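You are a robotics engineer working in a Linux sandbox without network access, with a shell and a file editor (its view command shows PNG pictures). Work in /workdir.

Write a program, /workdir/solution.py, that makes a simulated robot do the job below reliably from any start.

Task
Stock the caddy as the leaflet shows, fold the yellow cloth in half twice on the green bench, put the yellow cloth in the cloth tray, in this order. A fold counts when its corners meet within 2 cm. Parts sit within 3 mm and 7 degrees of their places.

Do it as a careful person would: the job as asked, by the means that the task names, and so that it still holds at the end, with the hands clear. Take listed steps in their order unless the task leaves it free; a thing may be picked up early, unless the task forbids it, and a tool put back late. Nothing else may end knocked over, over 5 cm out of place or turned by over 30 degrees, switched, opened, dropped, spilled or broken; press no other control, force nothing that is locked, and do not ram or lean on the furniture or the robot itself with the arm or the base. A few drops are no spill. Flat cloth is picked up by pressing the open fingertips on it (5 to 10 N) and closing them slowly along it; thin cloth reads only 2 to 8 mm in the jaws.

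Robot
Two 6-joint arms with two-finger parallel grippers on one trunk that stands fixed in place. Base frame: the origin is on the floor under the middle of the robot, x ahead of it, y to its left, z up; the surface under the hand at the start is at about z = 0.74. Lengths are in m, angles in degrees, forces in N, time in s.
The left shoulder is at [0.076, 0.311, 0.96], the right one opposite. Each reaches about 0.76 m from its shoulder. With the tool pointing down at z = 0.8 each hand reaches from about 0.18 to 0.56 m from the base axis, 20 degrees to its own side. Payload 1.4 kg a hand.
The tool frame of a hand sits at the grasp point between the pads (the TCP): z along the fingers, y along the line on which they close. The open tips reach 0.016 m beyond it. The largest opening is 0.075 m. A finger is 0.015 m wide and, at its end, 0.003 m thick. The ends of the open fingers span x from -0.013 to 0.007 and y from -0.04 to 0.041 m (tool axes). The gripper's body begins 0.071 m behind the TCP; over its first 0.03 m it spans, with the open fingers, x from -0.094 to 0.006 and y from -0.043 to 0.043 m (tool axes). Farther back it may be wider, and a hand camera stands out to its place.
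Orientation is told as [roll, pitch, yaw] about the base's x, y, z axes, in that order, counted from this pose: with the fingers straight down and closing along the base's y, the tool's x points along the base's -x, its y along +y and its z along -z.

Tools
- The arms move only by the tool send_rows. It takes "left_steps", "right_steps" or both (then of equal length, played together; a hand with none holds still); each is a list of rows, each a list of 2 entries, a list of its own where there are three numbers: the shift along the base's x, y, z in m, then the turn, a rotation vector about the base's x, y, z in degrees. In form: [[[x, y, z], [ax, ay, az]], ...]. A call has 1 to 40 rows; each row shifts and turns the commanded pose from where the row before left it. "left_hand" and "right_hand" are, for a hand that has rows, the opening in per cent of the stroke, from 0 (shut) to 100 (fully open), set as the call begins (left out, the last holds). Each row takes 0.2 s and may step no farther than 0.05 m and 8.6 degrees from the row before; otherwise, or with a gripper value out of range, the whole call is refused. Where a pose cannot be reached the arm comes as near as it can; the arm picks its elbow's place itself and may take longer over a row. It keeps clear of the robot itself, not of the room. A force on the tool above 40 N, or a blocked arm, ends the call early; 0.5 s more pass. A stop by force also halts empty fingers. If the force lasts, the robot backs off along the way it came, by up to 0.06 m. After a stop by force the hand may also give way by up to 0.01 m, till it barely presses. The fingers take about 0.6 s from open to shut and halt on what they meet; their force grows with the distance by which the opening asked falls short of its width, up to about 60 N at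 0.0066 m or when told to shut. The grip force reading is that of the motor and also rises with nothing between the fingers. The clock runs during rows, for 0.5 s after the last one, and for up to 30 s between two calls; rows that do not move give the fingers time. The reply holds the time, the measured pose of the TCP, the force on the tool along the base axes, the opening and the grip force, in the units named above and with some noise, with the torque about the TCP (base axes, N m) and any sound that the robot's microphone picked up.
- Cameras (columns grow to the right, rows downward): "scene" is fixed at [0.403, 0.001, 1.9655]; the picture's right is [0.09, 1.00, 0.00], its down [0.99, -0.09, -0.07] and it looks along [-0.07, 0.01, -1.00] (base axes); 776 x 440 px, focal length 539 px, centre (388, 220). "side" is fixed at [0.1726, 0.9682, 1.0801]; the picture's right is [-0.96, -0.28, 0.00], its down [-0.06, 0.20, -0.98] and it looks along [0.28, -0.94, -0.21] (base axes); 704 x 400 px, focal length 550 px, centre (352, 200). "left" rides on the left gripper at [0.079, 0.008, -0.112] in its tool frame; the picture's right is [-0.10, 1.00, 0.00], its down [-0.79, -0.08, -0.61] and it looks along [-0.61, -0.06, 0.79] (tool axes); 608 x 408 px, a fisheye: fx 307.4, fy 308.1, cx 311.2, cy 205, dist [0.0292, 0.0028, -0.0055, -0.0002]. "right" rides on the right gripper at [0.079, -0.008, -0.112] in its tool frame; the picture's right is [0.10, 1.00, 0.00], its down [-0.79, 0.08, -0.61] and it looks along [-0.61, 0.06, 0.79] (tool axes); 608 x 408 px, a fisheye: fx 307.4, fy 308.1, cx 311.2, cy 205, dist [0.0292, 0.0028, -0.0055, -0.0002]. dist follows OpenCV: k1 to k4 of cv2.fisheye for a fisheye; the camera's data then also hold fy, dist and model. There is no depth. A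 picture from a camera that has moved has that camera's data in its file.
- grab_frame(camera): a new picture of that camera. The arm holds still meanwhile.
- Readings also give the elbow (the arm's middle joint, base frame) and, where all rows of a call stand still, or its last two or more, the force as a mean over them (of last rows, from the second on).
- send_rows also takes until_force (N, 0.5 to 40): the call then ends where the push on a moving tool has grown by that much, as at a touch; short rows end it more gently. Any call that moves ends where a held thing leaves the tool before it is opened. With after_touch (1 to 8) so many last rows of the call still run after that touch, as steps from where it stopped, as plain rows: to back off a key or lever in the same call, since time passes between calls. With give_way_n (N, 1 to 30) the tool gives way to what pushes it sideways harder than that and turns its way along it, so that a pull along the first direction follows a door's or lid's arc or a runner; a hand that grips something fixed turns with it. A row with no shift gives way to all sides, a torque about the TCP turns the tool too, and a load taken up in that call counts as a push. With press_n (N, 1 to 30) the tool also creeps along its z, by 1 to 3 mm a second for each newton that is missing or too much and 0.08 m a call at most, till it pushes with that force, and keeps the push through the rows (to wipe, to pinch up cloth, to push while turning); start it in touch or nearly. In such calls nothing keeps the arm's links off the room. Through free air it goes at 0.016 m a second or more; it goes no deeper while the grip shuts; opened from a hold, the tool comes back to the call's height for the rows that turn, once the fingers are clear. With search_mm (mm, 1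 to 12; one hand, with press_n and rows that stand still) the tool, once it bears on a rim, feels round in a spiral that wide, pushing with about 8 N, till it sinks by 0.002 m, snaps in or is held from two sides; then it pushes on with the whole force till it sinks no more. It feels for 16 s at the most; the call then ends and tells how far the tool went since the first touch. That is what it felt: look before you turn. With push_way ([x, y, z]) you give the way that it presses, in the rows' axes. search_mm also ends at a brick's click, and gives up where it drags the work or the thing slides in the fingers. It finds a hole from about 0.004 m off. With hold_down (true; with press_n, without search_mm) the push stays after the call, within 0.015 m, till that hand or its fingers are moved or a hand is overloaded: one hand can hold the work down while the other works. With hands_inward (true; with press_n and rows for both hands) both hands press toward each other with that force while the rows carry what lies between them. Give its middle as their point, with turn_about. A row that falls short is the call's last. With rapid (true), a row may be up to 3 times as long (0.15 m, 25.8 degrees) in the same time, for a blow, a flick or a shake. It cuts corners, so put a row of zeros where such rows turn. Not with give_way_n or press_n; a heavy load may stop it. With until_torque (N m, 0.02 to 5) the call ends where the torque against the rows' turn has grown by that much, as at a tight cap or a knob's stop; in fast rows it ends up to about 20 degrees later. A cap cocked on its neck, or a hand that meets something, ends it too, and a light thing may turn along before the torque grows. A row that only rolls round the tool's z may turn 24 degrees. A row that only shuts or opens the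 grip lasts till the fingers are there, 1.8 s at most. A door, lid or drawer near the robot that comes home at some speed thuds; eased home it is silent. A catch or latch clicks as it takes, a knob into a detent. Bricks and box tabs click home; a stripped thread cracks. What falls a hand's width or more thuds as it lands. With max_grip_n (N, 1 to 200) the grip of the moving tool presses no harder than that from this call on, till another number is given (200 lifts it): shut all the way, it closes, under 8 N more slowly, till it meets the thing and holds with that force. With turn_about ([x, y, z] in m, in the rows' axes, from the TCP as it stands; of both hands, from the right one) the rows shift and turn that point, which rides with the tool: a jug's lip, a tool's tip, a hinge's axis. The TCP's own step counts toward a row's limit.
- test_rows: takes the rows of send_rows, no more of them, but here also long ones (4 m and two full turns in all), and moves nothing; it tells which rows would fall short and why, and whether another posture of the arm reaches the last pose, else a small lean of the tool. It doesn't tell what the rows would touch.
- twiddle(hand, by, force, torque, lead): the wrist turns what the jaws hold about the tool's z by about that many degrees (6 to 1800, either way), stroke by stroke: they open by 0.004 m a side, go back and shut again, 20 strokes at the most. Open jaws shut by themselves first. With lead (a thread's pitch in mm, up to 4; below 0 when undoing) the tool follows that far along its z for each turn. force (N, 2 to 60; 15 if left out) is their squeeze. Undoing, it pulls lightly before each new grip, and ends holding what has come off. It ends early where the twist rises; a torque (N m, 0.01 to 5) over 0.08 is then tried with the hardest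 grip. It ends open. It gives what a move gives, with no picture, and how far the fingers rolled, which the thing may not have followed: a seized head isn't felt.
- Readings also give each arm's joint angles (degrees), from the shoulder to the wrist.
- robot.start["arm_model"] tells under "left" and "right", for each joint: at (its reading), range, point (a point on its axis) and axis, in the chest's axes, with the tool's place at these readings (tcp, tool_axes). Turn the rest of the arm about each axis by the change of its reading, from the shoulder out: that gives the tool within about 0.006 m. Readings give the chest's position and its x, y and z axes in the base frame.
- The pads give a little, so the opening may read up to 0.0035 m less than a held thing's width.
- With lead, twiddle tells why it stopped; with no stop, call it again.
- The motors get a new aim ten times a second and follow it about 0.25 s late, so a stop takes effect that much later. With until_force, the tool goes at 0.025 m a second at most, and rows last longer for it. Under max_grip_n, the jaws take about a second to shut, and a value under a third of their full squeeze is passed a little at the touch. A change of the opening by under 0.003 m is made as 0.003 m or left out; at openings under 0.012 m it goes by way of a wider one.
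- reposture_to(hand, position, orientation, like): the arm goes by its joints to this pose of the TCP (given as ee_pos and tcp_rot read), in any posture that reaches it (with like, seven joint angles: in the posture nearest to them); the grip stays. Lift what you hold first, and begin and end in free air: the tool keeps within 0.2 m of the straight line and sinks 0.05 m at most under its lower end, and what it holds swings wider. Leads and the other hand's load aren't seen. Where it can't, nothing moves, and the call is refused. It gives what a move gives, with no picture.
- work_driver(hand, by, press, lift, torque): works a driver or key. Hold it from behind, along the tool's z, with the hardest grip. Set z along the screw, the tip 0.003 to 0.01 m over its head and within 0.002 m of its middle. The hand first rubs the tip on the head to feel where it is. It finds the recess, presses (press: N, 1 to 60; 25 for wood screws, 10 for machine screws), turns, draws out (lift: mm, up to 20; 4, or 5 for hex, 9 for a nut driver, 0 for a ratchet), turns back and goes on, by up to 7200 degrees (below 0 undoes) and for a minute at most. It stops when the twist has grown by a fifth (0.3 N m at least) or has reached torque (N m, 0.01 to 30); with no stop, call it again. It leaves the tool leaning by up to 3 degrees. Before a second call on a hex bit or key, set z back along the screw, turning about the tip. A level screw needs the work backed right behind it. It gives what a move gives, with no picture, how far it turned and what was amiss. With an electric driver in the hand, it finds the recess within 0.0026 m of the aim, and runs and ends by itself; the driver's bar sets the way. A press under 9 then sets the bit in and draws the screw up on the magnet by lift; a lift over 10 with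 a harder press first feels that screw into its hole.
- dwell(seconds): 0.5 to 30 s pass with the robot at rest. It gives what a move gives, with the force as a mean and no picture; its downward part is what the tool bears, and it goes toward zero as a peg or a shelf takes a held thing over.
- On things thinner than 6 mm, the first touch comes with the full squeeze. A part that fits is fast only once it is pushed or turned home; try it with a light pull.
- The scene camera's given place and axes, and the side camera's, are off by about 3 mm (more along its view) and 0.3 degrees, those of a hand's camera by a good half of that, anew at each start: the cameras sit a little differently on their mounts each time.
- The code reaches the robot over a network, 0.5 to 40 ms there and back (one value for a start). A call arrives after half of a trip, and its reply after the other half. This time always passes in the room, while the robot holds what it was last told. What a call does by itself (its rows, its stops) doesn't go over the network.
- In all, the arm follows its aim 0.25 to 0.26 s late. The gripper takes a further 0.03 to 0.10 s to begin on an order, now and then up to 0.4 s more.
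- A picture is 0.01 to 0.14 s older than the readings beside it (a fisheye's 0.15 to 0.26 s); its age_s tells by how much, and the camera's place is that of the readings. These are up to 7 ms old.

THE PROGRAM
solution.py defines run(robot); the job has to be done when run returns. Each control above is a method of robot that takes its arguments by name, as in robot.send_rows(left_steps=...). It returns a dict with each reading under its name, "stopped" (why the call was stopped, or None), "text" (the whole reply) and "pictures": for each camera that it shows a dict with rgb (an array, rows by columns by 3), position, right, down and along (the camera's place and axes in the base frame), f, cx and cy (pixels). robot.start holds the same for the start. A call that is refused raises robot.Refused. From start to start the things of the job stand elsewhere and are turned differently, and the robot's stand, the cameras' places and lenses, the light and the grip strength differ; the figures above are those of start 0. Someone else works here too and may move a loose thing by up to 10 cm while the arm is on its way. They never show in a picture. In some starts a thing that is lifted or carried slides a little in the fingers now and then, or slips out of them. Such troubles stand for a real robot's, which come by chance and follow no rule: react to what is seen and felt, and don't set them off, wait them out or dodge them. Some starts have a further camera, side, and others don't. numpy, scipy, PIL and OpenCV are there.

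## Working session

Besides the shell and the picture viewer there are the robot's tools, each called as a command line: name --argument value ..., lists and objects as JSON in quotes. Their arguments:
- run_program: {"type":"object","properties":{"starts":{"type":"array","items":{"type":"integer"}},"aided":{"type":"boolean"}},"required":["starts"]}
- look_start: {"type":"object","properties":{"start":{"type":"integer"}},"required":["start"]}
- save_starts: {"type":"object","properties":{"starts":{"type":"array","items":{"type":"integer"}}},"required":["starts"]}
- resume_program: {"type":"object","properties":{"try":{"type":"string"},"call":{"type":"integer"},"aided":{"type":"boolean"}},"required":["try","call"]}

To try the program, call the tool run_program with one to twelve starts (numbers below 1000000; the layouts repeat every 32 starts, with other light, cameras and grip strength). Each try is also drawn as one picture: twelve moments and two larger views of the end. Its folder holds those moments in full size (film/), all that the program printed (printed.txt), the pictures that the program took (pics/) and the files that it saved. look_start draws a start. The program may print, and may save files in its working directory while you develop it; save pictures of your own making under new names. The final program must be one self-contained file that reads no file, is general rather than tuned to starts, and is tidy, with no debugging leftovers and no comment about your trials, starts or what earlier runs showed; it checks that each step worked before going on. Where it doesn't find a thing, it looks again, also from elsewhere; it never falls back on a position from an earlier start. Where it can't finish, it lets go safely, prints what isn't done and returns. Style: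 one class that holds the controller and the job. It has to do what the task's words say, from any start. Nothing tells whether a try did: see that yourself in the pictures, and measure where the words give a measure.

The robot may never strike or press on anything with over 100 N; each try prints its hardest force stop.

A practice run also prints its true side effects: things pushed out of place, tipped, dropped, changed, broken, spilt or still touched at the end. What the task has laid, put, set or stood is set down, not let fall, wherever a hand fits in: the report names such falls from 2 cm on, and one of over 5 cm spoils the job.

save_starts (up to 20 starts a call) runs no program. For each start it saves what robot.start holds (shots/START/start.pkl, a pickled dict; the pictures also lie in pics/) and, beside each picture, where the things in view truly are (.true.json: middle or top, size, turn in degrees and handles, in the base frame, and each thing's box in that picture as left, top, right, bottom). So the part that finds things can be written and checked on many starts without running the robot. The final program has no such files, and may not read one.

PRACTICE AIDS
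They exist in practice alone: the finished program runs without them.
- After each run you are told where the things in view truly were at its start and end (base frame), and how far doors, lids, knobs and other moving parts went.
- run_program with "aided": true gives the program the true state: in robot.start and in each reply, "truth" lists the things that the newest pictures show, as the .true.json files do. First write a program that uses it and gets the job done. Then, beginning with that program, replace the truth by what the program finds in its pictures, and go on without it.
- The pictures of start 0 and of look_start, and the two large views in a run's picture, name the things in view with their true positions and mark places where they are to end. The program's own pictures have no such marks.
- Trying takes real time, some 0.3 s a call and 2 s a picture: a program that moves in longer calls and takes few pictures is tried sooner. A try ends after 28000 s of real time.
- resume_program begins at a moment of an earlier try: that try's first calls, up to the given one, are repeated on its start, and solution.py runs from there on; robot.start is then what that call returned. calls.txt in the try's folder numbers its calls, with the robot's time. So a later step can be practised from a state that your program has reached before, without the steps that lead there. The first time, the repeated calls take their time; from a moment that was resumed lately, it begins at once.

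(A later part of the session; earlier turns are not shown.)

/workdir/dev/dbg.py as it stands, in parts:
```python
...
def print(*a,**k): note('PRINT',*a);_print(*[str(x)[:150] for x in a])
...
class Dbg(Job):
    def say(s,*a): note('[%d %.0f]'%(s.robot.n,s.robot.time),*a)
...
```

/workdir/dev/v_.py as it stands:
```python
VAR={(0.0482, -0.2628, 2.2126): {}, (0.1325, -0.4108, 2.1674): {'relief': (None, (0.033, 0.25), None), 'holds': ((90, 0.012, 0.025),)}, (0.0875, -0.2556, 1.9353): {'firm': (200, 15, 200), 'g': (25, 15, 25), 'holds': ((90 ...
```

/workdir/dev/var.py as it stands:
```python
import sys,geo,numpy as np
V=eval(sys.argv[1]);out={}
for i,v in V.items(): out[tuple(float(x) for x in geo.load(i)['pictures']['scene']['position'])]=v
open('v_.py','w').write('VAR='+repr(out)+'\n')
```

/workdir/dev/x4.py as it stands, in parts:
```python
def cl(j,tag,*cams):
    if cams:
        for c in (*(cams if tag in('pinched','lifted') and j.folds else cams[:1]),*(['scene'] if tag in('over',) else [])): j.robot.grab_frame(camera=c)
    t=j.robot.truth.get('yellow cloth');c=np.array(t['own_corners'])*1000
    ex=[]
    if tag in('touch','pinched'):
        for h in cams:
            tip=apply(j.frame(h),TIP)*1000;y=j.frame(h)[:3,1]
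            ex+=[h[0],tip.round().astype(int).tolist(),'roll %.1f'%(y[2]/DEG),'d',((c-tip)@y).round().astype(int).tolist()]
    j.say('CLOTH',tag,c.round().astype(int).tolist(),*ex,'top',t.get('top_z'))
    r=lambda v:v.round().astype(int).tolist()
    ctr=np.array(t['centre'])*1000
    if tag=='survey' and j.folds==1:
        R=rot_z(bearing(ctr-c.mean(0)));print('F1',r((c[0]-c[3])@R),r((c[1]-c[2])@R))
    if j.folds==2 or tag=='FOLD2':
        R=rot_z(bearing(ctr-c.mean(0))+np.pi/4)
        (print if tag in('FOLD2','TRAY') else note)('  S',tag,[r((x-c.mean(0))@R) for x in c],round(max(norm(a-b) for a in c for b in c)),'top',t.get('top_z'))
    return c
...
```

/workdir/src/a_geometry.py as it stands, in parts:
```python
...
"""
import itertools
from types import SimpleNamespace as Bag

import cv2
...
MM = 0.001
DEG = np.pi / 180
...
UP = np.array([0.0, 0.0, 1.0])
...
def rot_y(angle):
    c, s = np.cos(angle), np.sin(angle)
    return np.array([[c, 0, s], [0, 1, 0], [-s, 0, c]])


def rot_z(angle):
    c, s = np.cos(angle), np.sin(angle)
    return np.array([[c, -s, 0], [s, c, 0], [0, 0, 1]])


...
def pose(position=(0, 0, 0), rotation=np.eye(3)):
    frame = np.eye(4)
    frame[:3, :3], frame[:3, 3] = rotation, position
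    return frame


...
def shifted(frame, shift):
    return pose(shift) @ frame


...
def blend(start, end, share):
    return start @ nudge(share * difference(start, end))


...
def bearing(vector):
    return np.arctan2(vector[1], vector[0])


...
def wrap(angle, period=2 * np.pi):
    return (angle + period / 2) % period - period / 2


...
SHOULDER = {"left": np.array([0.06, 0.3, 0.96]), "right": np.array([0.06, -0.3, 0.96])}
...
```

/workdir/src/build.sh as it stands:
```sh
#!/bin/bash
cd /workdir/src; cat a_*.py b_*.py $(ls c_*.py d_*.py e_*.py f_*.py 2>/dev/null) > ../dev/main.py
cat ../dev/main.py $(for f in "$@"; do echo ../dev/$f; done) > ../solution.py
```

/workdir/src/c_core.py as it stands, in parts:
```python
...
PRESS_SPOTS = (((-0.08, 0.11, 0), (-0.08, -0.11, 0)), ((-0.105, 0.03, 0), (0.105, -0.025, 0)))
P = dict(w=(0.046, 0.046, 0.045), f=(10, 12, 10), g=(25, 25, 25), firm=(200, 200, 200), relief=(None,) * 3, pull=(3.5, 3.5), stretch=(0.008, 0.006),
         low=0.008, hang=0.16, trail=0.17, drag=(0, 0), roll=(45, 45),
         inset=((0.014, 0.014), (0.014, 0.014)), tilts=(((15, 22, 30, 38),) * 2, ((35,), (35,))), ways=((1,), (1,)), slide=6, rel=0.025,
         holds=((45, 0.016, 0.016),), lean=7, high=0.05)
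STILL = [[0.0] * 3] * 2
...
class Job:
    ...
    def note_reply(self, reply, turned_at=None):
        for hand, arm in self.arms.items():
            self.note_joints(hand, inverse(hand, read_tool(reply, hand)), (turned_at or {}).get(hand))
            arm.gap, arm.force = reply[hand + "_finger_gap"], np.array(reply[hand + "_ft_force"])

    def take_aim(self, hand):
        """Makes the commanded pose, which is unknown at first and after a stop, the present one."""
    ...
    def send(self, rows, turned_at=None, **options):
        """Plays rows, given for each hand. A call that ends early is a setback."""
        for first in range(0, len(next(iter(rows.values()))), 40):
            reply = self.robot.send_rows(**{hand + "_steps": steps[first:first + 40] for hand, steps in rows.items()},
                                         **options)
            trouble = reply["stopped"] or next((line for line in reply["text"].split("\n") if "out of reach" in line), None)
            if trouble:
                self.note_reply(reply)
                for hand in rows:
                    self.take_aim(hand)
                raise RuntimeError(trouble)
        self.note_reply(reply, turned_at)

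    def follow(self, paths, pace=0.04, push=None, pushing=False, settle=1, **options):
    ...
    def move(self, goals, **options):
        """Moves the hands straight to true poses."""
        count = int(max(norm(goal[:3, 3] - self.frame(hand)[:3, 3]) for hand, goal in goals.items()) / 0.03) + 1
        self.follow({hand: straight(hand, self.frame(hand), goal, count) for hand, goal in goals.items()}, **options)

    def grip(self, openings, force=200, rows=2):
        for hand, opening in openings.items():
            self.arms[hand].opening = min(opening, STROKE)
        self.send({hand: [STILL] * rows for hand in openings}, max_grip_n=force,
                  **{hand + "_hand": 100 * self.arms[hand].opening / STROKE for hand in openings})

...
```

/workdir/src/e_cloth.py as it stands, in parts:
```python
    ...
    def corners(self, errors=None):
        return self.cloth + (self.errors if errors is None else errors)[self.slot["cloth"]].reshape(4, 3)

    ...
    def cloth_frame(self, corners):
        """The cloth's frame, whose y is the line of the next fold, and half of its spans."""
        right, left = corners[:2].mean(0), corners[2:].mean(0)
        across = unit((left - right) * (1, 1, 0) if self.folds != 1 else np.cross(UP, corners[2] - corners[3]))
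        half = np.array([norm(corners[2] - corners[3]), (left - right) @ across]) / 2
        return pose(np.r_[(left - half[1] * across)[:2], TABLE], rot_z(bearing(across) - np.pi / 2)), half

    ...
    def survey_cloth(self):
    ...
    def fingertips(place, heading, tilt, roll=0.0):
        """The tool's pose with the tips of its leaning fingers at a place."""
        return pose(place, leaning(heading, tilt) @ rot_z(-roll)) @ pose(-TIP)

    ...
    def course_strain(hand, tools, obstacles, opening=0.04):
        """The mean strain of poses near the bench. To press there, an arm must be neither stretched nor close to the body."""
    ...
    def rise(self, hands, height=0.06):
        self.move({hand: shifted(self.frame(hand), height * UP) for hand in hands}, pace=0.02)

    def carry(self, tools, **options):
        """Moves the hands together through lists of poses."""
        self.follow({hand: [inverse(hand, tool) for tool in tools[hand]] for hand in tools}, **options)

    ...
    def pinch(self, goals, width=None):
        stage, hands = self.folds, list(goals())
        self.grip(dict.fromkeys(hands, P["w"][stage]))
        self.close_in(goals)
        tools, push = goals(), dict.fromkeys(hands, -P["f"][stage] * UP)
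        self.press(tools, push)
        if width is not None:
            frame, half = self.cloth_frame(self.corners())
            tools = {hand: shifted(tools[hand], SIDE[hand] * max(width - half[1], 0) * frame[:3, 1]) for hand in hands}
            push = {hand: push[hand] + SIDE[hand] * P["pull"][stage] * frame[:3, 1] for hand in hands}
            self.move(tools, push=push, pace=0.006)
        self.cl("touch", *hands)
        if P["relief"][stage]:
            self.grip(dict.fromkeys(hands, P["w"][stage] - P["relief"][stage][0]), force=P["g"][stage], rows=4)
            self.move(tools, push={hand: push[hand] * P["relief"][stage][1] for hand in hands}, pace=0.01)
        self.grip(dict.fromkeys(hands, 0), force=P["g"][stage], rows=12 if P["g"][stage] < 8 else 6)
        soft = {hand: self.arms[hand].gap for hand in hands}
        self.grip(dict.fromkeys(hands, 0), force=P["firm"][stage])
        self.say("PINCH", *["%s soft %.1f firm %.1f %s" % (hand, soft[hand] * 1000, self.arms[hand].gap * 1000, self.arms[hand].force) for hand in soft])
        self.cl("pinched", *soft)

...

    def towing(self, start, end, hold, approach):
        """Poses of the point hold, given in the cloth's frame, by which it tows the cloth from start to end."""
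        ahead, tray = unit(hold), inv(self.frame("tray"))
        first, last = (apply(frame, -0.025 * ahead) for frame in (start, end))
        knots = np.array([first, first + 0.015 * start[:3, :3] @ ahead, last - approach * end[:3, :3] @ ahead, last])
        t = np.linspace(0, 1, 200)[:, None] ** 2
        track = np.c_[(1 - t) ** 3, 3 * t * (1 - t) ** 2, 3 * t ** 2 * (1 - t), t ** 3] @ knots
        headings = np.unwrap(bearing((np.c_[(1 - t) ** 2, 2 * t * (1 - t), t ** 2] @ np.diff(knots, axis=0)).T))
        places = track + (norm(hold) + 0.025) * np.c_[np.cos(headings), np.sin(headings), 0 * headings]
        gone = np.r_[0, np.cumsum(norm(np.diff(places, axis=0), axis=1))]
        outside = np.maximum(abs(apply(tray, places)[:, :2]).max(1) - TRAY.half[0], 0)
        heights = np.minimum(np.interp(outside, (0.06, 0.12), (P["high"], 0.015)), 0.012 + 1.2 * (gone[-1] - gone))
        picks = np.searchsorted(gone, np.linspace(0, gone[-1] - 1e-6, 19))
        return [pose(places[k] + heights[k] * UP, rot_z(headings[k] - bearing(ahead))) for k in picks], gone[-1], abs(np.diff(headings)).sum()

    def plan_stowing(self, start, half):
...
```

```bash
cd /workdir/src; cp e_cloth.py ../dev/e_cloth_30.txt; python - <<'E'
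import re
s=open('e_cloth.py').read()
a=s.index('        if P["relief"][stage]:');b=s.index('        soft = {hand')
s=s[:a]+'''        for opening in P["steps"][stage]:
            self.grip(dict.fromkeys(hands, opening), force=P["g"][stage], rows=1)
            if P["show"]:
                self.cl("step", *hands)
        if P["relief"][stage]:
            try:
                self.move(tools, push={hand: push[hand] * P["relief"][stage] for hand in hands}, pace=0.01)
            except RuntimeError as trouble:
                self.say("RELIEF", trouble)
        self.grip(dict.fromkeys(hands, P["shut"][stage]), force=P["g"][stage], rows=12 if P["g"][stage] < 8 else 6)
'''+s[b:]
s=s.replace('self.grip(dict.fromkeys(hands, 0), force=P["firm"][stage])','self.grip(dict.fromkeys(hands, P["shut"][stage]), force=P["firm"][stage])')
a=s.index('    def towing(')
s=s[:a]+'''    def plan_stowing(self, hold):
        """The easiest way for the right hand to lift the cloth by a fold at hold, and to lay it in the tray."""
        def slant(frame):
            return wrap(bearing(frame[:, 0]) + heading - bearing(frame[:3, 3] - SHOULDER["right"]))

        obstacles, best = self.obstacles(), Bag(strain=np.inf)
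        for quarter, askew, heading, tilt, roll in itertools.product(range(4), (0, -8, 8), (np.pi / 2, -np.pi / 2), (0, 12, 24, 36), P["roll3"]):
            grasp, strain = self.fingertips((0, 0, 0), heading, tilt * DEG), (tilt / 35) ** 2 + (askew / 6) ** 2 + (P["roll3"][0] - roll) / 6
            end = self.frame("tray") @ pose(4 * MM * UP, rot_z(quarter * np.pi / 2 + askew * DEG)) @ pose((-P["x3"], 0, 0))
            laying = [end @ pose((P["trail3"] * min(share, 1), 0, P["low3"] + 0.14 * share), rot_y(-roll * DEG * max(1 - share, 0) ** 0.5))
                      for share in np.linspace(9 / 7, 0, 10)]
            top = shifted(hold, (laying[0] - hold)[2, 3] * UP)
            swing = slant(laying[0]) - slant(top) + wrap(bearing(laying[0][:3, 3] - SHOULDER["right"]) - bearing(top[:3, 3] - SHOULDER["right"]))
            across = [pose(top[:3, 3] + share * (laying[0] - top)[:3, 3], rot_z(share * swing) @ top[:3, :3]) for share in np.linspace(0, 1, 16)]
            strain += (swing / 2.5) ** 2
            for frames, opening in (([hold], 0.04), (laying[::-3], 0.02), (across[::5], 0)):
                if strain < best.strain:
                    strain += self.course_strain("right", [frame @ grasp for frame in frames], obstacles, opening)
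            if strain < best.strain:
                best = Bag(strain=strain, grasp=grasp, across=across, laying=laying, info=(quarter, askew, round(heading), tilt, roll, round(swing / DEG)))
        if best.strain == np.inf:
            raise RuntimeError("there is no way to the tray")
        self.say("PLAN3 %.1f" % best.strain, best.info)
        return best

    def stow_cloth(self):
        """Lifts the folded cloth by the middle of its last fold, and lays it in the tray."""
        def hold():
            frame, half = self.cloth_frame(self.corners())
            return frame @ pose((0, P["deep"] - half[1], 0), rot_z(np.pi / 2))

        def take(frames, **options):
            self.carry({"right": [frame @ plan.grasp for frame in frames]}, **options)

        self.survey_cloth()
        self.cl("FOLD2")
        plan = self.plan_stowing(hold())
        self.pinch(lambda: {"right": hold() @ pose(rotation=rot_y(-P["lean"] * DEG)) @ plan.grasp})
        take([shifted(hold(), 0.015 * UP)], pace=0.008)
        take([blend(hold(), plan.across[0], share) for share in np.linspace(0.25, 1, 6)], pace=0.025)
        self.cl("lifted", "right")
        take(plan.across, pace=0.025, settle=3)
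        self.cl("over", "right")
        take(plan.laying, pace=0.015)
        self.cl("laid", "right")
        self.grip({"right": P["rel"]}, rows=3)
        self.move({"right": self.frame("right") @ pose(-0.04 * UP)}, pace=0.015)
        self.rise(["right"], 0.05)
'''
open('e_cloth.py','w').write(s)
s=open('c_core.py').read()
s=s.replace('relief=(None,) * 3,','relief=(None,) * 3, steps=((),) * 3, shut=(0, 0, 0), show=False,')
s=s.replace('holds=((45, 0.016, 0.016),), lean=7, high=0.05)','lean=7, deep=0.016, roll3=(35, 25, 15), x3=0.064, trail3=0.142, low3=0.012)')
old=s[s.index('            trouble = reply["stopped"]'):s.index('        self.note_reply(reply, turned_at)\n')]
new='''            short = np.array(re.findall(r"short by ([\\d.]+) m and ([\\d.]+) degrees", reply["text"]), float)
            if reply["stopped"] or "out of reach" in reply["text"]:
                self.note_reply(reply)
                for hand in rows:
                    self.take_aim(hand)
                if reply["stopped"] or not short.size or (short > (0.008, 6)).any():
                    raise RuntimeError(reply["stopped"] or "a pose is out of reach")
                return
'''
s=s.replace(old,new)
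open('c_core.py','w').write(s)
s=open('a_geometry.py').read()
s=s.replace('import itertools\n','import itertools\nimport re\n')
open('a_geometry.py','w').write(s)
E
./build.sh dbg.py x4.py v_.py; cd ../dev; cat t1.sh; time ./t1.sh | sed 's/.* P3/P3/' | awk '{printf "%s | ", $0} NR%3==0{print ""}'; grep -h "out of reach" ../runs/*/log.txt | cut -c1-260 | sort | uniq | head
```

```text
(python t1.py "range(0,32,2)" "${1:-{\}}" > /tmp/a.txt & python t1.py "range(1,32,2)" "${1:-{\}}" >/tmp/b.txt; wait); sort -n /tmp/a.txt /tmp/b.txt | sed 's/\[15, 15\]//;s/\[35, 35\]//;s/, /,/g;s/  */ /g'
P3 2.1 (2,0,2,24,35,-117) 8s | P3 2.3 (2,0,2,36,35,-75) 4s | P3 2.0 (2,0,2,24,35,-67) 7s | 
P3 2.4 (2,0,2,24,35,-78) 4s | P3 2.4 (2,0,2,36,35,-63) 6s | 5 e285 S 4.4 [ 460 -100] 0 gap [107 270] P 3.9 1 [370 -60] S 5.2 [ 460 -100] -10 gap [ 79 253] P 3.9 1 [349 -40] there is no way to the tray 9s | 
P3 1.9 (2,0,2,24,35,-106) 14s | P3 1.7 (2,0,2,24,35,-69) 4s | P3 2.3 (2,0,2,24,35,-65) 7s | 
P3 1.8 (2,0,2,24,35,-88) 5s | P3 4.7 (2,-8,2,36,35,-91) 12s | P3 1.8 (2,0,2,24,35,-73) 16s | 
P3 1.8 (2,0,2,24,35,-86) 7s | P3 2.0 (2,0,2,24,35,-96) 5s | P3 2.4 (2,0,2,36,35,-73) 7s | 
P3 8.1 (1,8,2,36,15,-124) 14s | P3 5.6 (2,8,2,36,35,-121) 7s | P3 2.3 (2,0,2,24,35,-85) 12s | 
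P3 1.7 (2,0,2,24,35,-64) 4s | P3 2.4 (2,0,2,24,35,-105) 4s | P3 4.6 (2,-8,2,36,35,-52) 2s | 
P3 3.1 (2,0,2,36,35,-113) 2s | P3 1.9 (2,0,2,24,35,-100) 13s | P3 1.9 (2,0,2,24,35,-93) 3s | 
P3 2.0 (2,0,2,24,35,-76) 10s | P3 1.7 (2,0,2,24,35,-66) 4s | P3 2.3 (2,0,2,24,35,-87) 2s | 
P3 3.7 (1,0,2,24,35,-147) 8s | P3 2.6 (2,0,2,24,35,-126) 7s | P3 2.6 (2,0,2,36,35,-59) 3s | 
P3 2.4 (2,0,2,36,35,-91) 3s | P3 5.7 (2,0,2,24,15,-53) 2s |     TEXT send_rows None ["right hand out of reach, approached as far as the arm can: row 1 (row 1: the arm can't take that pose from this posture; short by 0.0 m and 3.0 degrees)"]
    TEXT send_rows None ["right hand out of reach, approached as far as the arm can: row 14 (row 14: the arm would meet the robot's body; short by 0.005 m and 1.0 degrees)"]
    TEXT send_rows None ["right hand out of reach, approached as far as the arm can: row 23 (row 23: the arm would meet the robot's body; short by 0.006 m and 1.0 degrees)"]
    TEXT send_rows None ['right hand out of reach, approached as far as the arm can: row 14 (row 14: the arm would meet the other arm; short by 0.004 m and 2.0 degrees)']
    TEXT send_rows None ['right hand out of reach, approached as far as the arm can: row 16 (row 16: the arm would meet the other arm; short by 0.004 m and 2.0 degrees)']
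    TEXT send_rows None ['right hand out of reach, approached as far as the arm can: row 16 (row 16: the arm would meet the other arm; short by 0.005 m and 2.0 degrees)']
    TEXT send_rows None ['right hand out of reach, approached as far as the arm can: row 18 (row 18: the arm would meet the other arm; short by 0.01 m and 5.0 degrees)']
    TEXT send_rows None ['right hand out of reach, approached as far as the arm can: row 25 (row 25: the arm would meet the other arm; short by 0.004 m and 2.0 degrees)']
RuntimeError: right hand out of reach, approached as far as the arm can: row 1 (row 1: the arm can't take that pose from this posture; short by 0.0 m and 3.0 degrees)
RuntimeError: right hand out of reach, approached as far as the arm can: row 14 (row 14: the arm would meet the other arm; short by 0.004 m and 2.0 degrees)
real	1m58.402s
user	2m8.093s
sys	0m0.807s
```

save_starts --starts '[67,99,131,163,74,106,138,170]'

```text
shots/67: start.pkl, pics/000_scene.true.json, pics/000_right.true.json, pics/000_left.true.json, pics/000_side.true.json
shots/99: start.pkl, pics/000_scene.true.json, pics/000_right.true.json, pics/000_left.true.json, pics/000_side.true.json
shots/131: start.pkl, pics/000_scene.true.json, pics/000_right.true.json, pics/000_left.true.json, pics/000_side.true.json
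shots/163: start.pkl, pics/000_scene.true.json, pics/000_right.true.json, pics/000_left.true.json, pics/000_side.true.json
shots/74: start.pkl, pics/000_scene.true.json, pics/000_right.true.json, pics/000_left.true.json, pics/000_side.true.json
shots/106: start.pkl, pics/000_scene.true.json, pics/000_right.true.json, pics/000_left.true.json, pics/000_side.true.json
shots/138: start.pkl, pics/000_scene.true.json, pics/000_right.true.json, pics/000_left.true.json, pics/000_side.true.json
shots/170: start.pkl, pics/000_scene.true.json, pics/000_right.true.json, pics/000_left.true.json, pics/000_side.true.json
```

```bash
cd /workdir/dev; python - <<'E'
s=open('x4.py').read()
s=s.replace("cams if tag in('pinched','lifted') and j.folds else cams[:1]","cams if tag in('pinched','lifted','step') else cams[:1]").replace("if tag in('touch','pinched'):","if tag in('touch','pinched','step'):")
open('x4.py','w').write(s)
E
cat > mk.py <<'E'
A=dict(steps=((.036,.026,.017,.010),(.034,.022,.012),()),show=True)
B=dict(g=(5,5,25))
C=dict(pull=(6,6),f=(12,12,10))
D=dict(steps=((.014,),(.017,),()),relief=(.25,.25,None),shut=(.001,.0015,0))
a=dict();b=dict(w=(.046,.046,.034),deep=.010);c=dict(deep=.025)
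V={3:{**A,**a},35:{**A,**b},10:{**A,**c},67:{**B,**a},42:{**B,**b},74:{**B,**c},99:{**C,**a},131:{**C,**b},106:{**C,**c},163:{**D,**a},138:{**D,**b},170:{**D,**c}}
print(V)
E
python var.py "$(python mk.py)"; cd ../src; ./build.sh dbg.py x4.py v_.py; python -m py_compile ../solution.py
```

```text
(no output)
```

run_program --starts '[3,35,10,67,42,74,99,131,106,163,138,170]' --aided true

```text
start 3: the program ran to its end; ended at 171 s after 96 calls; force stops 0; side effects: ck cloth is still touched; picture: runs/032_start3/film.png
truly, at the start (base frame, m): caddy middle [0.551, 0.327, 0.757], turned 92.0 degrees; blue tissue pack middle [0.369, 0.578, 0.775], turned -3.0 degrees; red air blower middle [0.496, 0.544, 0.797], turned -48.0 degrees; dropper bottle middle [0.377, 0.332, 0.787], turned 12.0 degrees; purple inspection torch middle [0.445, 0.308, 0.775], turned 104.0 degrees; swab tube middle [0.417, 0.39, 0.779], turned 87.0 degrees; finger cot jar middle [0.325, 0.434, 0.77], turned 38.0 degrees; yellow cloth middle [0.471, 0.031, 0.742], its own corners [[0.326, 0.181, 0.741], [0.321, -0.115, 0.741], [0.617, -0.104, 0.741], [0.622, 0.163, 0.741]], 95% lying open; green bench top [0.68, 0.05, 0.74], turned 90.0 degrees; cloth tray top [0.537, -0.242, 0.744], turned 102.0 degrees; cloth tray middle [0.537, -0.242, 0.751], turned -78.0 degrees
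truly, at the end (base frame, m): caddy middle [0.551, 0.327, 0.757], turned 92.0 degrees; blue tissue pack middle [0.369, 0.578, 0.775], turned -3.0 degrees; red air blower middle [0.496, 0.544, 0.797], turned -48.0 degrees; dropper bottle middle [0.377, 0.332, 0.787], turned 12.0 degrees; purple inspection torch middle [0.445, 0.308, 0.775], turned 104.0 degrees; swab tube middle [0.417, 0.39, 0.779], turned 87.0 degrees; finger cot jar middle [0.325, 0.434, 0.77], turned 38.0 degrees; yellow cloth middle [0.476, 0.02, 0.744], its own corners [[0.341, 0.083, 0.741], [0.594, 0.097, 0.741], [0.612, 0.082, 0.744], [0.35, 0.088, 0.753]], 44% lying open; green bench top [0.68, 0.05, 0.74], turned 90.0 degrees; cloth tray top [0.537, -0.242, 0.744], turned 102.0 degrees; cloth tray middle [0.537, -0.242, 0.751], turned -78.0 degrees
F1 [34, -10, 0] [-18, -13, -1]
F1 [6, -9, -15] [-16, -18, -2]
EXC RuntimeError('stopped in row 1 (left hand): the held thing left the tool; the commanded pose is now the measured one')

start 35: the program ran to its end; ended at 166 s after 98 calls; force stops 0; side effects: ck cloth is still touched; picture: runs/032_start35/film.png
truly, at the start (base frame, m): caddy middle [0.551, 0.327, 0.757], turned 92.0 degrees; blue tissue pack middle [0.369, 0.579, 0.775], turned -3.0 degrees; red air blower middle [0.496, 0.544, 0.797], turned -48.0 degrees; dropper bottle middle [0.377, 0.333, 0.787], turned 12.0 degrees; purple inspection torch middle [0.444, 0.308, 0.775], turned 104.0 degrees; swab tube middle [0.417, 0.39, 0.779], turned 87.0 degrees; finger cot jar middle [0.325, 0.434, 0.77], turned 38.0 degrees; yellow cloth middle [0.471, 0.031, 0.742], its own corners [[0.326, 0.182, 0.741], [0.321, -0.114, 0.741], [0.617, -0.104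, 0.741], [0.622, 0.163, 0.741]], 95% lying open; green bench top [0.68, 0.05, 0.74], turned 90.0 degrees; cloth tray top [0.537, -0.241, 0.744], turned 102.0 degrees; cloth tray middle [0.537, -0.241, 0.751], turned -78.0 degrees
truly, at the end (base frame, m): caddy middle [0.551, 0.327, 0.757], turned 92.0 degrees; blue tissue pack middle [0.369, 0.579, 0.775], turned -3.0 degrees; red air blower middle [0.496, 0.544, 0.797], turned -48.0 degrees; dropper bottle middle [0.377, 0.333, 0.787], turned 12.0 degrees; purple inspection torch middle [0.444, 0.308, 0.775], turned 104.0 degrees; swab tube middle [0.417, 0.39, 0.779], turned 87.0 degrees; finger cot jar middle [0.325, 0.434, 0.77], turned 38.0 degrees; yellow cloth middle [0.476, 0.04, 0.743], its own corners [[0.336, 0.112, 0.741], [0.601, 0.111, 0.742], [0.618, 0.094, 0.742], [0.354, 0.123, 0.741]], 46% lying open; green bench top [0.68, 0.05, 0.74], turned 90.0 degrees; cloth tray top [0.537, -0.241, 0.744], turned 102.0 degrees; cloth tray middle [0.537, -0.241, 0.751], turned -78.0 degrees; caddy leaflet middle [0.883, 0.289, 0.873], turned -85.0 degrees
F1 [12, -16, 0] [-16, -14, 0]
F1 [11, -17, 0] [-18, -17, 0]
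EXC RuntimeError('stopped in row 1 (right hand): the held thing left the tool; the commanded pose is now the measured one')

start 10: the program ran to its end; ended at 103 s after 49 calls; force stops 0; side effects: ck cloth is still touched; picture: runs/032_start10/film.png
truly, at the start (base frame, m): caddy middle [0.67, 0.238, 0.757], turned 75.0 degrees; blue tissue pack middle [0.498, 0.405, 0.775], turned -140.0 degrees; red air blower middle [0.507, 0.227, 0.797], turned 137.0 degrees; dropper bottle middle [0.409, 0.38, 0.787], turned 135.0 degrees; purple inspection torch middle [0.526, 0.155, 0.775], turned -29.0 degrees; swab tube middle [0.462, 0.164, 0.779], turned -123.0 degrees; finger cot jar middle [0.405, 0.234, 0.77], turned 8.0 degrees; yellow cloth middle [0.601, -0.083, 0.742], its own corners [[0.459, 0.07, 0.741], [0.449, -0.226, 0.741], [0.744, -0.221, 0.741], [0.754, 0.046, 0.741]], 94% lying open; green bench top [0.73, -0.05, 0.74], turned 90.0 degrees; cloth tray top [0.573, -0.418, 0.744], turned 97.0 degrees
truly, at the end (base frame, m): caddy middle [0.67, 0.238, 0.757], turned 75.0 degrees; blue tissue pack middle [0.498, 0.405, 0.775], turned -140.0 degrees; red air blower middle [0.507, 0.227, 0.797], turned 137.0 degrees; dropper bottle middle [0.409, 0.38, 0.787], turned 135.0 degrees; purple inspection torch middle [0.526, 0.155, 0.775], turned -29.0 degrees; swab tube middle [0.462, 0.164, 0.779], turned -123.0 degrees; finger cot jar middle [0.405, 0.234, 0.77], turned 8.0 degrees; yellow cloth middle [0.473, -0.119, 0.741], its own corners [[0.345, 0.035, 0.741], [0.337, -0.265, 0.741], [0.597, -0.271, 0.741], [0.608, 0.027, 0.741]], 90% lying open; green bench top [0.73, -0.05, 0.74], turned 90.0 degrees; cloth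 tray top [0.573, -0.418, 0.744], turned 97.0 degrees; cloth tray middle [0.573, -0.418, 0.751], turned -83.0 degrees
EXC RuntimeError('stopped in row 1 (right hand): the held thing left the tool; the commanded pose is now the measured one')

start 67: the program ran to its end; ended at 233 s after 117 calls; force stops 0; side effects: none; picture: runs/032_start67/film.png
truly, at the start (base frame, m): caddy middle [0.551, 0.327, 0.757], turned 92.0 degrees; blue tissue pack middle [0.369, 0.578, 0.775], turned -3.0 degrees; red air blower middle [0.496, 0.544, 0.797], turned -48.0 degrees; dropper bottle middle [0.377, 0.332, 0.787], turned 12.0 degrees; purple inspection torch middle [0.445, 0.308, 0.775], turned 104.0 degrees; swab tube middle [0.417, 0.39, 0.779], turned 87.0 degrees; finger cot jar middle [0.325, 0.434, 0.77], turned 38.0 degrees; yellow cloth middle [0.471, 0.031, 0.742], its own corners [[0.326, 0.181, 0.741], [0.321, -0.115, 0.741], [0.617, -0.104, 0.741], [0.622, 0.163, 0.741]], 95% lying open; green bench top [0.68, 0.05, 0.74], turned 90.0 degrees; cloth tray top [0.537, -0.242, 0.744], turned 102.0 degrees; cloth tray middle [0.537, -0.242, 0.751], turned -78.0 degrees
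truly, at the end (base frame, m): caddy middle [0.551, 0.327, 0.757], turned 92.0 degrees; blue tissue pack middle [0.369, 0.578, 0.775], turned -3.0 degrees; red air blower middle [0.496, 0.544, 0.797], turned -48.0 degrees; dropper bottle middle [0.377, 0.332, 0.787], turned 12.0 degrees; purple inspection torch middle [0.445, 0.308, 0.775], turned 104.0 degrees; swab tube middle [0.417, 0.39, 0.779], turned 87.0 degrees; finger cot jar middle [0.325, 0.434, 0.77], turned 38.0 degrees; yellow cloth middle [0.539, -0.222, 0.749], its own corners [[0.611, -0.291, 0.745], [0.611, -0.296, 0.747], [0.639, -0.256, 0.745], [0.594, -0.287, 0.745]], 29% lying open; green bench top [0.68, 0.05, 0.74], turned 90.0 degrees; cloth tray top [0.537, -0.242, 0.744], turned 102.0 degrees
F1 [0, -1, -2] [-2, -1, -2]
F1 [-1, 0, -2] [-2, 0, -2]
  S FOLD2 [[-1, 0, -1], [3, 3, 1], [-1, 0, 2], [0, -4, -3]] 8 top 0.76
  S TRAY [[4, 8, 0], [4, 13, 2], [-28, -24, 0], [20, 2, 0]] 55 top 0.767

start 42: the program ran to its end; ended at 245 s after 118 calls; force stops 0; side effects: none; picture: runs/032_start42/film.png
truly, at the start (base frame, m): caddy middle [0.67, 0.238, 0.757], turned 75.0 degrees; blue tissue pack middle [0.497, 0.405, 0.775], turned -139.0 degrees; red air blower middle [0.507, 0.227, 0.797], turned 137.0 degrees; dropper bottle middle [0.408, 0.38, 0.787], turned 135.0 degrees; purple inspection torch middle [0.526, 0.155, 0.775], turned -29.0 degrees; swab tube middle [0.462, 0.164, 0.779], turned -123.0 degrees; finger cot jar middle [0.405, 0.234, 0.77], turned 8.0 degrees; yellow cloth middle [0.601, -0.083, 0.742], its own corners [[0.459, 0.07, 0.741], [0.449, -0.225, 0.741], [0.744, -0.22, 0.741], [0.754, 0.046, 0.741]], 94% lying open; green bench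 top [0.73, -0.05, 0.74], turned 90.0 degrees; cloth tray top [0.573, -0.418, 0.744], turned 97.0 degrees
truly, at the end (base frame, m): caddy middle [0.67, 0.238, 0.757], turned 75.0 degrees; blue tissue pack middle [0.497, 0.405, 0.775], turned -139.0 degrees; red air blower middle [0.507, 0.227, 0.797], turned 137.0 degrees; dropper bottle middle [0.408, 0.38, 0.787], turned 135.0 degrees; purple inspection torch middle [0.526, 0.155, 0.775], turned -29.0 degrees; swab tube middle [0.462, 0.164, 0.779], turned -123.0 degrees; finger cot jar middle [0.405, 0.234, 0.77], turned 8.0 degrees; yellow cloth middle [0.576, -0.407, 0.748], its own corners [[0.64, -0.486, 0.747], [0.637, -0.488, 0.75], [0.666, -0.455, 0.745], [0.639, -0.479, 0.745]], 29% lying open; green bench top [0.73, -0.05, 0.74], turned 90.0 degrees; cloth tray top [0.573, -0.418, 0.744], turned 97.0 degrees; cloth tray middle [0.573, -0.418, 0.751], turned -83.0 degrees
F1 [4, -2, -1] [-2, 0, -2]
F1 [3, -1, -1] [-2, 1, -2]
  S FOLD2 [[0, 3, 0], [-1, 3, 0], [0, 1, 2], [0, -6, -2]] 9 top 0.763
  S TRAY [[5, 9, 0], [8, 11, 3], [-20, -22, -2], [6, 2, -2]] 44 top 0.767

start 74: the program ran to its end; ended at 250 s after 118 calls; force stops 0; side effects: none; picture: runs/032_start74/film.png
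truly, at the start (base frame, m): caddy middle [0.67, 0.238, 0.757], turned 75.0 degrees; blue tissue pack middle [0.498, 0.405, 0.775], turned -140.0 degrees; red air blower middle [0.507, 0.227, 0.797], turned 137.0 degrees; dropper bottle middle [0.409, 0.38, 0.787], turned 135.0 degrees; purple inspection torch middle [0.526, 0.155, 0.775], turned -29.0 degrees; swab tube middle [0.462, 0.164, 0.779], turned -123.0 degrees; finger cot jar middle [0.405, 0.234, 0.77], turned 8.0 degrees; yellow cloth middle [0.601, -0.083, 0.742], its own corners [[0.459, 0.07, 0.741], [0.449, -0.226, 0.741], [0.744, -0.221, 0.741], [0.754, 0.046, 0.741]], 94% lying open; green bench top [0.73, -0.05, 0.74], turned 90.0 degrees; cloth tray top [0.573, -0.418, 0.744], turned 97.0 degrees
truly, at the end (base frame, m): caddy middle [0.67, 0.238, 0.757], turned 75.0 degrees; blue tissue pack middle [0.498, 0.405, 0.775], turned -140.0 degrees; red air blower middle [0.507, 0.227, 0.797], turned 137.0 degrees; dropper bottle middle [0.409, 0.38, 0.787], turned 135.0 degrees; purple inspection torch middle [0.526, 0.155, 0.775], turned -29.0 degrees; swab tube middle [0.462, 0.164, 0.779], turned -123.0 degrees; finger cot jar middle [0.405, 0.234, 0.77], turned 8.0 degrees; yellow cloth middle [0.561, -0.425, 0.758], its own corners [[0.568, -0.48, 0.745], [0.507, -0.485, 0.745], [0.627, -0.489, 0.753], [0.579, -0.458, 0.747]], 28% lying open; green bench top [0.73, -0.05, 0.74], turned 90.0 degrees; cloth tray top [0.573, -0.418, 0.744], turned 97.0 degrees; cloth tray middle [0.573, -0.418, 0.751], turned -83.0 degrees
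F1 [2, -8, -1] [-14, -7, -1]
F1 [2, -6, -2] [-14, -6, -1]
  S FOLD2 [[46, -35, 0], [79, 44, 1], [-73, -6, 0], [-52, -2, 0]] 160 top 0.781
  S TRAY [[1, 3, -2], [48, 42, -2], [-53, -24, 6], [4, -21, 0]] 120 top 0.784

start 99: the program ran to its end; ended at 237 s after 117 calls; force stops 0; side effects: none; picture: runs/032_start99/film.png
truly, at the start (base frame, m): caddy middle [0.551, 0.327, 0.757], turned 92.0 degrees; blue tissue pack middle [0.369, 0.578, 0.775], turned -3.0 degrees; red air blower middle [0.496, 0.544, 0.797], turned -48.0 degrees; dropper bottle middle [0.377, 0.332, 0.787], turned 12.0 degrees; purple inspection torch middle [0.445, 0.308, 0.775], turned 104.0 degrees; swab tube middle [0.417, 0.39, 0.779], turned 87.0 degrees; finger cot jar middle [0.325, 0.434, 0.77], turned 38.0 degrees; yellow cloth middle [0.471, 0.031, 0.742], its own corners [[0.326, 0.181, 0.741], [0.321, -0.115, 0.741], [0.617, -0.104, 0.741], [0.622, 0.163, 0.741]], 95% lying open; green bench top [0.68, 0.05, 0.74], turned 90.0 degrees; cloth tray top [0.537, -0.242, 0.744], turned 102.0 degrees; cloth tray middle [0.537, -0.242, 0.751], turned -78.0 degrees
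truly, at the end (base frame, m): caddy middle [0.551, 0.327, 0.757], turned 92.0 degrees; blue tissue pack middle [0.369, 0.578, 0.775], turned -3.0 degrees; red air blower middle [0.496, 0.544, 0.797], turned -48.0 degrees; dropper bottle middle [0.377, 0.332, 0.787], turned 12.0 degrees; purple inspection torch middle [0.445, 0.308, 0.775], turned 104.0 degrees; swab tube middle [0.417, 0.39, 0.779], turned 87.0 degrees; finger cot jar middle [0.325, 0.434, 0.77], turned 38.0 degrees; yellow cloth middle [0.537, -0.217, 0.751], its own corners [[0.624, -0.289, 0.745], [0.576, -0.307, 0.75], [0.593, -0.29, 0.748], [0.62, -0.258, 0.745]], 28% lying open; green bench top [0.68, 0.05, 0.74], turned 90.0 degrees; cloth tray top [0.537, -0.242, 0.744], turned 102.0 degrees
F1 [-1, -9, -2] [-14, -9, -2]
F1 [-1, -9, -2] [-14, -8, -2]
  S FOLD2 [[1, 5, -1], [-1, 7, 1], [3, 5, 3], [-4, -16, -2]] 24 top 0.767
  S TRAY [[-21, 3, -2], [27, 22, 3], [10, 4, 1], [-16, -28, -2]] 66 top 0.771

start 131: the program ran to its end; ended at 231 s after 117 calls; force stops 0; side effects: none; picture: runs/032_start131/film.png
truly, at the start (base frame, m): caddy middle [0.551, 0.327, 0.757], turned 92.0 degrees; blue tissue pack middle [0.369, 0.578, 0.775], turned -3.0 degrees; red air blower middle [0.496, 0.544, 0.797], turned -48.0 degrees; dropper bottle middle [0.377, 0.332, 0.787], turned 12.0 degrees; purple inspection torch middle [0.445, 0.308, 0.775], turned 104.0 degrees; swab tube middle [0.417, 0.39, 0.779], turned 87.0 degrees; finger cot jar middle [0.325, 0.434, 0.77], turned 38.0 degrees; yellow cloth middle [0.471, 0.031, 0.742], its own corners [[0.326, 0.181, 0.741], [0.321, -0.115, 0.741], [0.617, -0.104, 0.741], [0.622, 0.163, 0.741]], 95% lying open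; green bench top [0.68, 0.05, 0.74], turned 90.0 degrees; cloth tray top [0.537, -0.242, 0.744], turned 102.0 degrees; cloth tray middle [0.537, -0.242, 0.751], turned -78.0 degrees
truly, at the end (base frame, m): caddy middle [0.551, 0.327, 0.757], turned 92.0 degrees; blue tissue pack middle [0.369, 0.578, 0.775], turned -3.0 degrees; red air blower middle [0.496, 0.544, 0.797], turned -48.0 degrees; dropper bottle middle [0.377, 0.332, 0.787], turned 12.0 degrees; purple inspection torch middle [0.445, 0.308, 0.775], turned 104.0 degrees; swab tube middle [0.417, 0.39, 0.779], turned 87.0 degrees; finger cot jar middle [0.325, 0.434, 0.77], turned 38.0 degrees; yellow cloth middle [0.549, -0.245, 0.763], its own corners [[0.481, -0.296, 0.745], [0.608, -0.27, 0.745], [0.621, -0.273, 0.745], [0.612, -0.276, 0.745]], 26% lying open; green bench top [0.68, 0.05, 0.74], turned 90.0 degrees; cloth tray top [0.535, -0.24, 0.744], turned 103.0 degrees
F1 [11, -19, 0] [-21, -19, 1]
F1 [12, -20, 0] [-19, -19, 1]
  S FOLD2 [[85, -59, 0], [55, 77, 0], [-59, 10, 0], [-81, -27, 0]] 171 top 0.779
  S TRAY [[99, 21, 0], [-27, -10, 0], [-40, -7, 0], [-31, -4, 0]] 142 top 0.803

start 106: the program ran to its end; ended at 246 s after 118 calls; force stops 0; side effects: none; picture: runs/032_start106/film.png
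truly, at the start (base frame, m): caddy middle [0.67, 0.238, 0.757], turned 75.0 degrees; blue tissue pack middle [0.498, 0.405, 0.775], turned -140.0 degrees; red air blower middle [0.507, 0.227, 0.797], turned 137.0 degrees; dropper bottle middle [0.409, 0.38, 0.787], turned 135.0 degrees; purple inspection torch middle [0.526, 0.155, 0.775], turned -29.0 degrees; swab tube middle [0.462, 0.164, 0.779], turned -123.0 degrees; finger cot jar middle [0.405, 0.234, 0.77], turned 8.0 degrees; yellow cloth middle [0.601, -0.083, 0.742], its own corners [[0.459, 0.07, 0.741], [0.449, -0.226, 0.741], [0.744, -0.221, 0.741], [0.754, 0.046, 0.741]], 94% lying open; green bench top [0.73, -0.05, 0.74], turned 90.0 degrees; cloth tray top [0.573, -0.418, 0.744], turned 97.0 degrees
truly, at the end (base frame, m): caddy middle [0.67, 0.238, 0.757], turned 75.0 degrees; blue tissue pack middle [0.498, 0.405, 0.775], turned -140.0 degrees; red air blower middle [0.507, 0.227, 0.797], turned 137.0 degrees; dropper bottle middle [0.409, 0.38, 0.787], turned 135.0 degrees; purple inspection torch middle [0.526, 0.155, 0.775], turned -29.0 degrees; swab tube middle [0.462, 0.164, 0.779], turned -123.0 degrees; finger cot jar middle [0.405, 0.234, 0.77], turned 8.0 degrees; yellow cloth middle [0.567, -0.423, 0.761], its own corners [[0.563, -0.348, 0.745], [0.534, -0.451, 0.747], [0.686, -0.434, 0.77], [0.591, -0.501, 0.747]], 27% lying open; green bench top [0.73, -0.05, 0.74], turned 90.0 degrees; cloth tray top [0.573, -0.418, 0.744], turned 97.0 degrees; cloth tray middle [0.573, -0.418, 0.751], turned -83.0 degrees
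F1 [6, -13, -1] [-20, -11, -1]
F1 [4, -11, -1] [-19, -11, -1]
  S FOLD2 [[-6, -23, -1], [118, 57, 0], [-61, -19, 1], [-51, -15, -1]] 194 top 0.781
  S TRAY [[-6, -91, -7], [62, -8, -5], [-85, 37, 18], [29, 61, -5]] 156 top 0.792

start 163: the program ran to its end; ended at 239 s after 122 calls; force stops 0; side effects: none; picture: runs/032_start163/film.png
truly, at the start (base frame, m): caddy middle [0.551, 0.327, 0.757], turned 92.0 degrees; blue tissue pack middle [0.369, 0.578, 0.775], turned -3.0 degrees; red air blower middle [0.496, 0.544, 0.797], turned -48.0 degrees; dropper bottle middle [0.377, 0.332, 0.787], turned 12.0 degrees; purple inspection torch middle [0.445, 0.308, 0.775], turned 104.0 degrees; swab tube middle [0.417, 0.39, 0.779], turned 87.0 degrees; finger cot jar middle [0.325, 0.434, 0.77], turned 38.0 degrees; yellow cloth middle [0.471, 0.031, 0.742], its own corners [[0.326, 0.181, 0.741], [0.321, -0.115, 0.741], [0.617, -0.104, 0.741], [0.622, 0.163, 0.741]], 95% lying open; green bench top [0.68, 0.05, 0.74], turned 90.0 degrees; cloth tray top [0.537, -0.242, 0.744], turned 102.0 degrees; cloth tray middle [0.537, -0.242, 0.751], turned -78.0 degrees
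truly, at the end (base frame, m): caddy middle [0.551, 0.327, 0.757], turned 92.0 degrees; blue tissue pack middle [0.369, 0.578, 0.775], turned -3.0 degrees; red air blower middle [0.496, 0.544, 0.797], turned -48.0 degrees; dropper bottle middle [0.377, 0.332, 0.787], turned 12.0 degrees; purple inspection torch middle [0.445, 0.308, 0.775], turned 104.0 degrees; swab tube middle [0.417, 0.39, 0.779], turned 87.0 degrees; finger cot jar middle [0.325, 0.434, 0.77], turned 38.0 degrees; yellow cloth middle [0.556, -0.256, 0.759], its own corners [[0.572, -0.266, 0.745], [0.579, -0.263, 0.745], [0.63, -0.289, 0.747], [0.623, -0.286, 0.745]], 23% lying open; green bench top [0.68, 0.05, 0.74], turned 90.0 degrees; cloth tray top [0.537, -0.241, 0.744], turned 102.0 degrees
F1 [1, -7, -2] [-19, -10, -1]
F1 [1, -8, -2] [-18, -9, -1]
  S FOLD2 [[23, -7, 0], [35, 34, 0], [-36, -14, 1], [-23, -13, 0]] 86 top 0.774
  S TRAY [[23, -20, 0], [16, -20, 0], [-22, 23, 2], [-17, 17, 0]] 62 top 0.792

start 138: the program ran to its end; ended at 249 s after 121 calls; force stops 0; side effects: none; picture: runs/032_start138/film.png
truly, at the start (base frame, m): caddy middle [0.67, 0.238, 0.757], turned 75.0 degrees; blue tissue pack middle [0.497, 0.405, 0.775], turned -139.0 degrees; red air blower middle [0.507, 0.227, 0.797], turned 137.0 degrees; dropper bottle middle [0.408, 0.38, 0.787], turned 135.0 degrees; purple inspection torch middle [0.526, 0.155, 0.775], turned -29.0 degrees; swab tube middle [0.462, 0.164, 0.779], turned -123.0 degrees; finger cot jar middle [0.405, 0.234, 0.77], turned 8.0 degrees; yellow cloth middle [0.601, -0.083, 0.742], its own corners [[0.459, 0.07, 0.741], [0.449, -0.225, 0.741], [0.744, -0.22, 0.741], [0.754, 0.046, 0.741]], 94%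 lying open; green bench top [0.73, -0.05, 0.74], turned 90.0 degrees; cloth tray top [0.573, -0.418, 0.744], turned 97.0 degrees
truly, at the end (base frame, m): caddy middle [0.67, 0.238, 0.757], turned 75.0 degrees; blue tissue pack middle [0.497, 0.405, 0.775], turned -139.0 degrees; red air blower middle [0.507, 0.227, 0.797], turned 137.0 degrees; dropper bottle middle [0.408, 0.38, 0.787], turned 135.0 degrees; purple inspection torch middle [0.526, 0.155, 0.775], turned -29.0 degrees; swab tube middle [0.462, 0.164, 0.779], turned -123.0 degrees; finger cot jar middle [0.405, 0.234, 0.77], turned 8.0 degrees; yellow cloth middle [0.55, -0.43, 0.761], its own corners [[0.556, -0.371, 0.745], [0.497, -0.415, 0.748], [0.642, -0.478, 0.748], [0.619, -0.46, 0.745]], 25% lying open; green bench top [0.73, -0.05, 0.74], turned 90.0 degrees; cloth tray top [0.573, -0.418, 0.744], turned 97.0 degrees; cloth tray middle [0.573, -0.418, 0.751], turned -83.0 degrees
F1 [1, -2, -1] [-2, 0, -2]
F1 [0, 0, -2] [-2, 1, -2]
  S FOLD2 [[1, 6, -2], [3, 8, 2], [2, 0, 3], [-5, -13, -2]] 23 top 0.764
  S TRAY [[-24, -59, -2], [49, -67, 2], [-14, 78, 2], [-10, 49, -2]] 158 top 0.797

start 170: the program ran to its end; ended at 232 s after 95 calls; force stops 0; side effects: ck cloth is still touched; picture: runs/032_start170/film.png
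truly, at the start (base frame, m): caddy middle [0.67, 0.238, 0.757], turned 75.0 degrees; blue tissue pack middle [0.498, 0.405, 0.775], turned -140.0 degrees; red air blower middle [0.507, 0.227, 0.797], turned 137.0 degrees; dropper bottle middle [0.409, 0.38, 0.787], turned 135.0 degrees; purple inspection torch middle [0.526, 0.155, 0.775], turned -29.0 degrees; swab tube middle [0.462, 0.164, 0.779], turned -123.0 degrees; finger cot jar middle [0.405, 0.234, 0.77], turned 8.0 degrees; yellow cloth middle [0.601, -0.083, 0.742], its own corners [[0.459, 0.07, 0.741], [0.449, -0.226, 0.741], [0.744, -0.221, 0.741], [0.754, 0.046, 0.741]], 94% lying open; green bench top [0.73, -0.05, 0.74], turned 90.0 degrees; cloth tray top [0.573, -0.418, 0.744], turned 97.0 degrees
truly, at the end (base frame, m): caddy middle [0.67, 0.238, 0.757], turned 75.0 degrees; blue tissue pack middle [0.498, 0.405, 0.775], turned -140.0 degrees; red air blower middle [0.507, 0.227, 0.797], turned 137.0 degrees; dropper bottle middle [0.409, 0.38, 0.787], turned 135.0 degrees; purple inspection torch middle [0.526, 0.155, 0.775], turned -29.0 degrees; swab tube middle [0.347, -0.015, 0.753], turned -94.0 degrees; finger cot jar middle [0.405, 0.234, 0.77], turned 8.0 degrees; yellow cloth middle [0.482, -0.082, 0.743], its own corners [[0.345, -0.014, 0.741], [0.611, -0.006, 0.741], [0.611, -0.007, 0.743], [0.345, -0.013, 0.742]], 46% lying open; green bench top [0.73, -0.05, 0.74], turned 90.0 degrees; cloth tray top [0.573, -0.418, 0.744], turned 97.0 degrees; cloth tray middle [0.573, -0.418, 0.751], turned -83.0 degrees
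F1 [1, 0, -2] [-1, 1, -2]
F1 [1, 0, -1] [-1, 0, -2]
F1 [1, 1, -1] [-1, 0, -2]
F1 [1, 0, -1] [-1, 0, -2]
EXC RuntimeError('stopped in row 1 (left hand): the held thing left the tool; the commanded pose is now the measured one')
```

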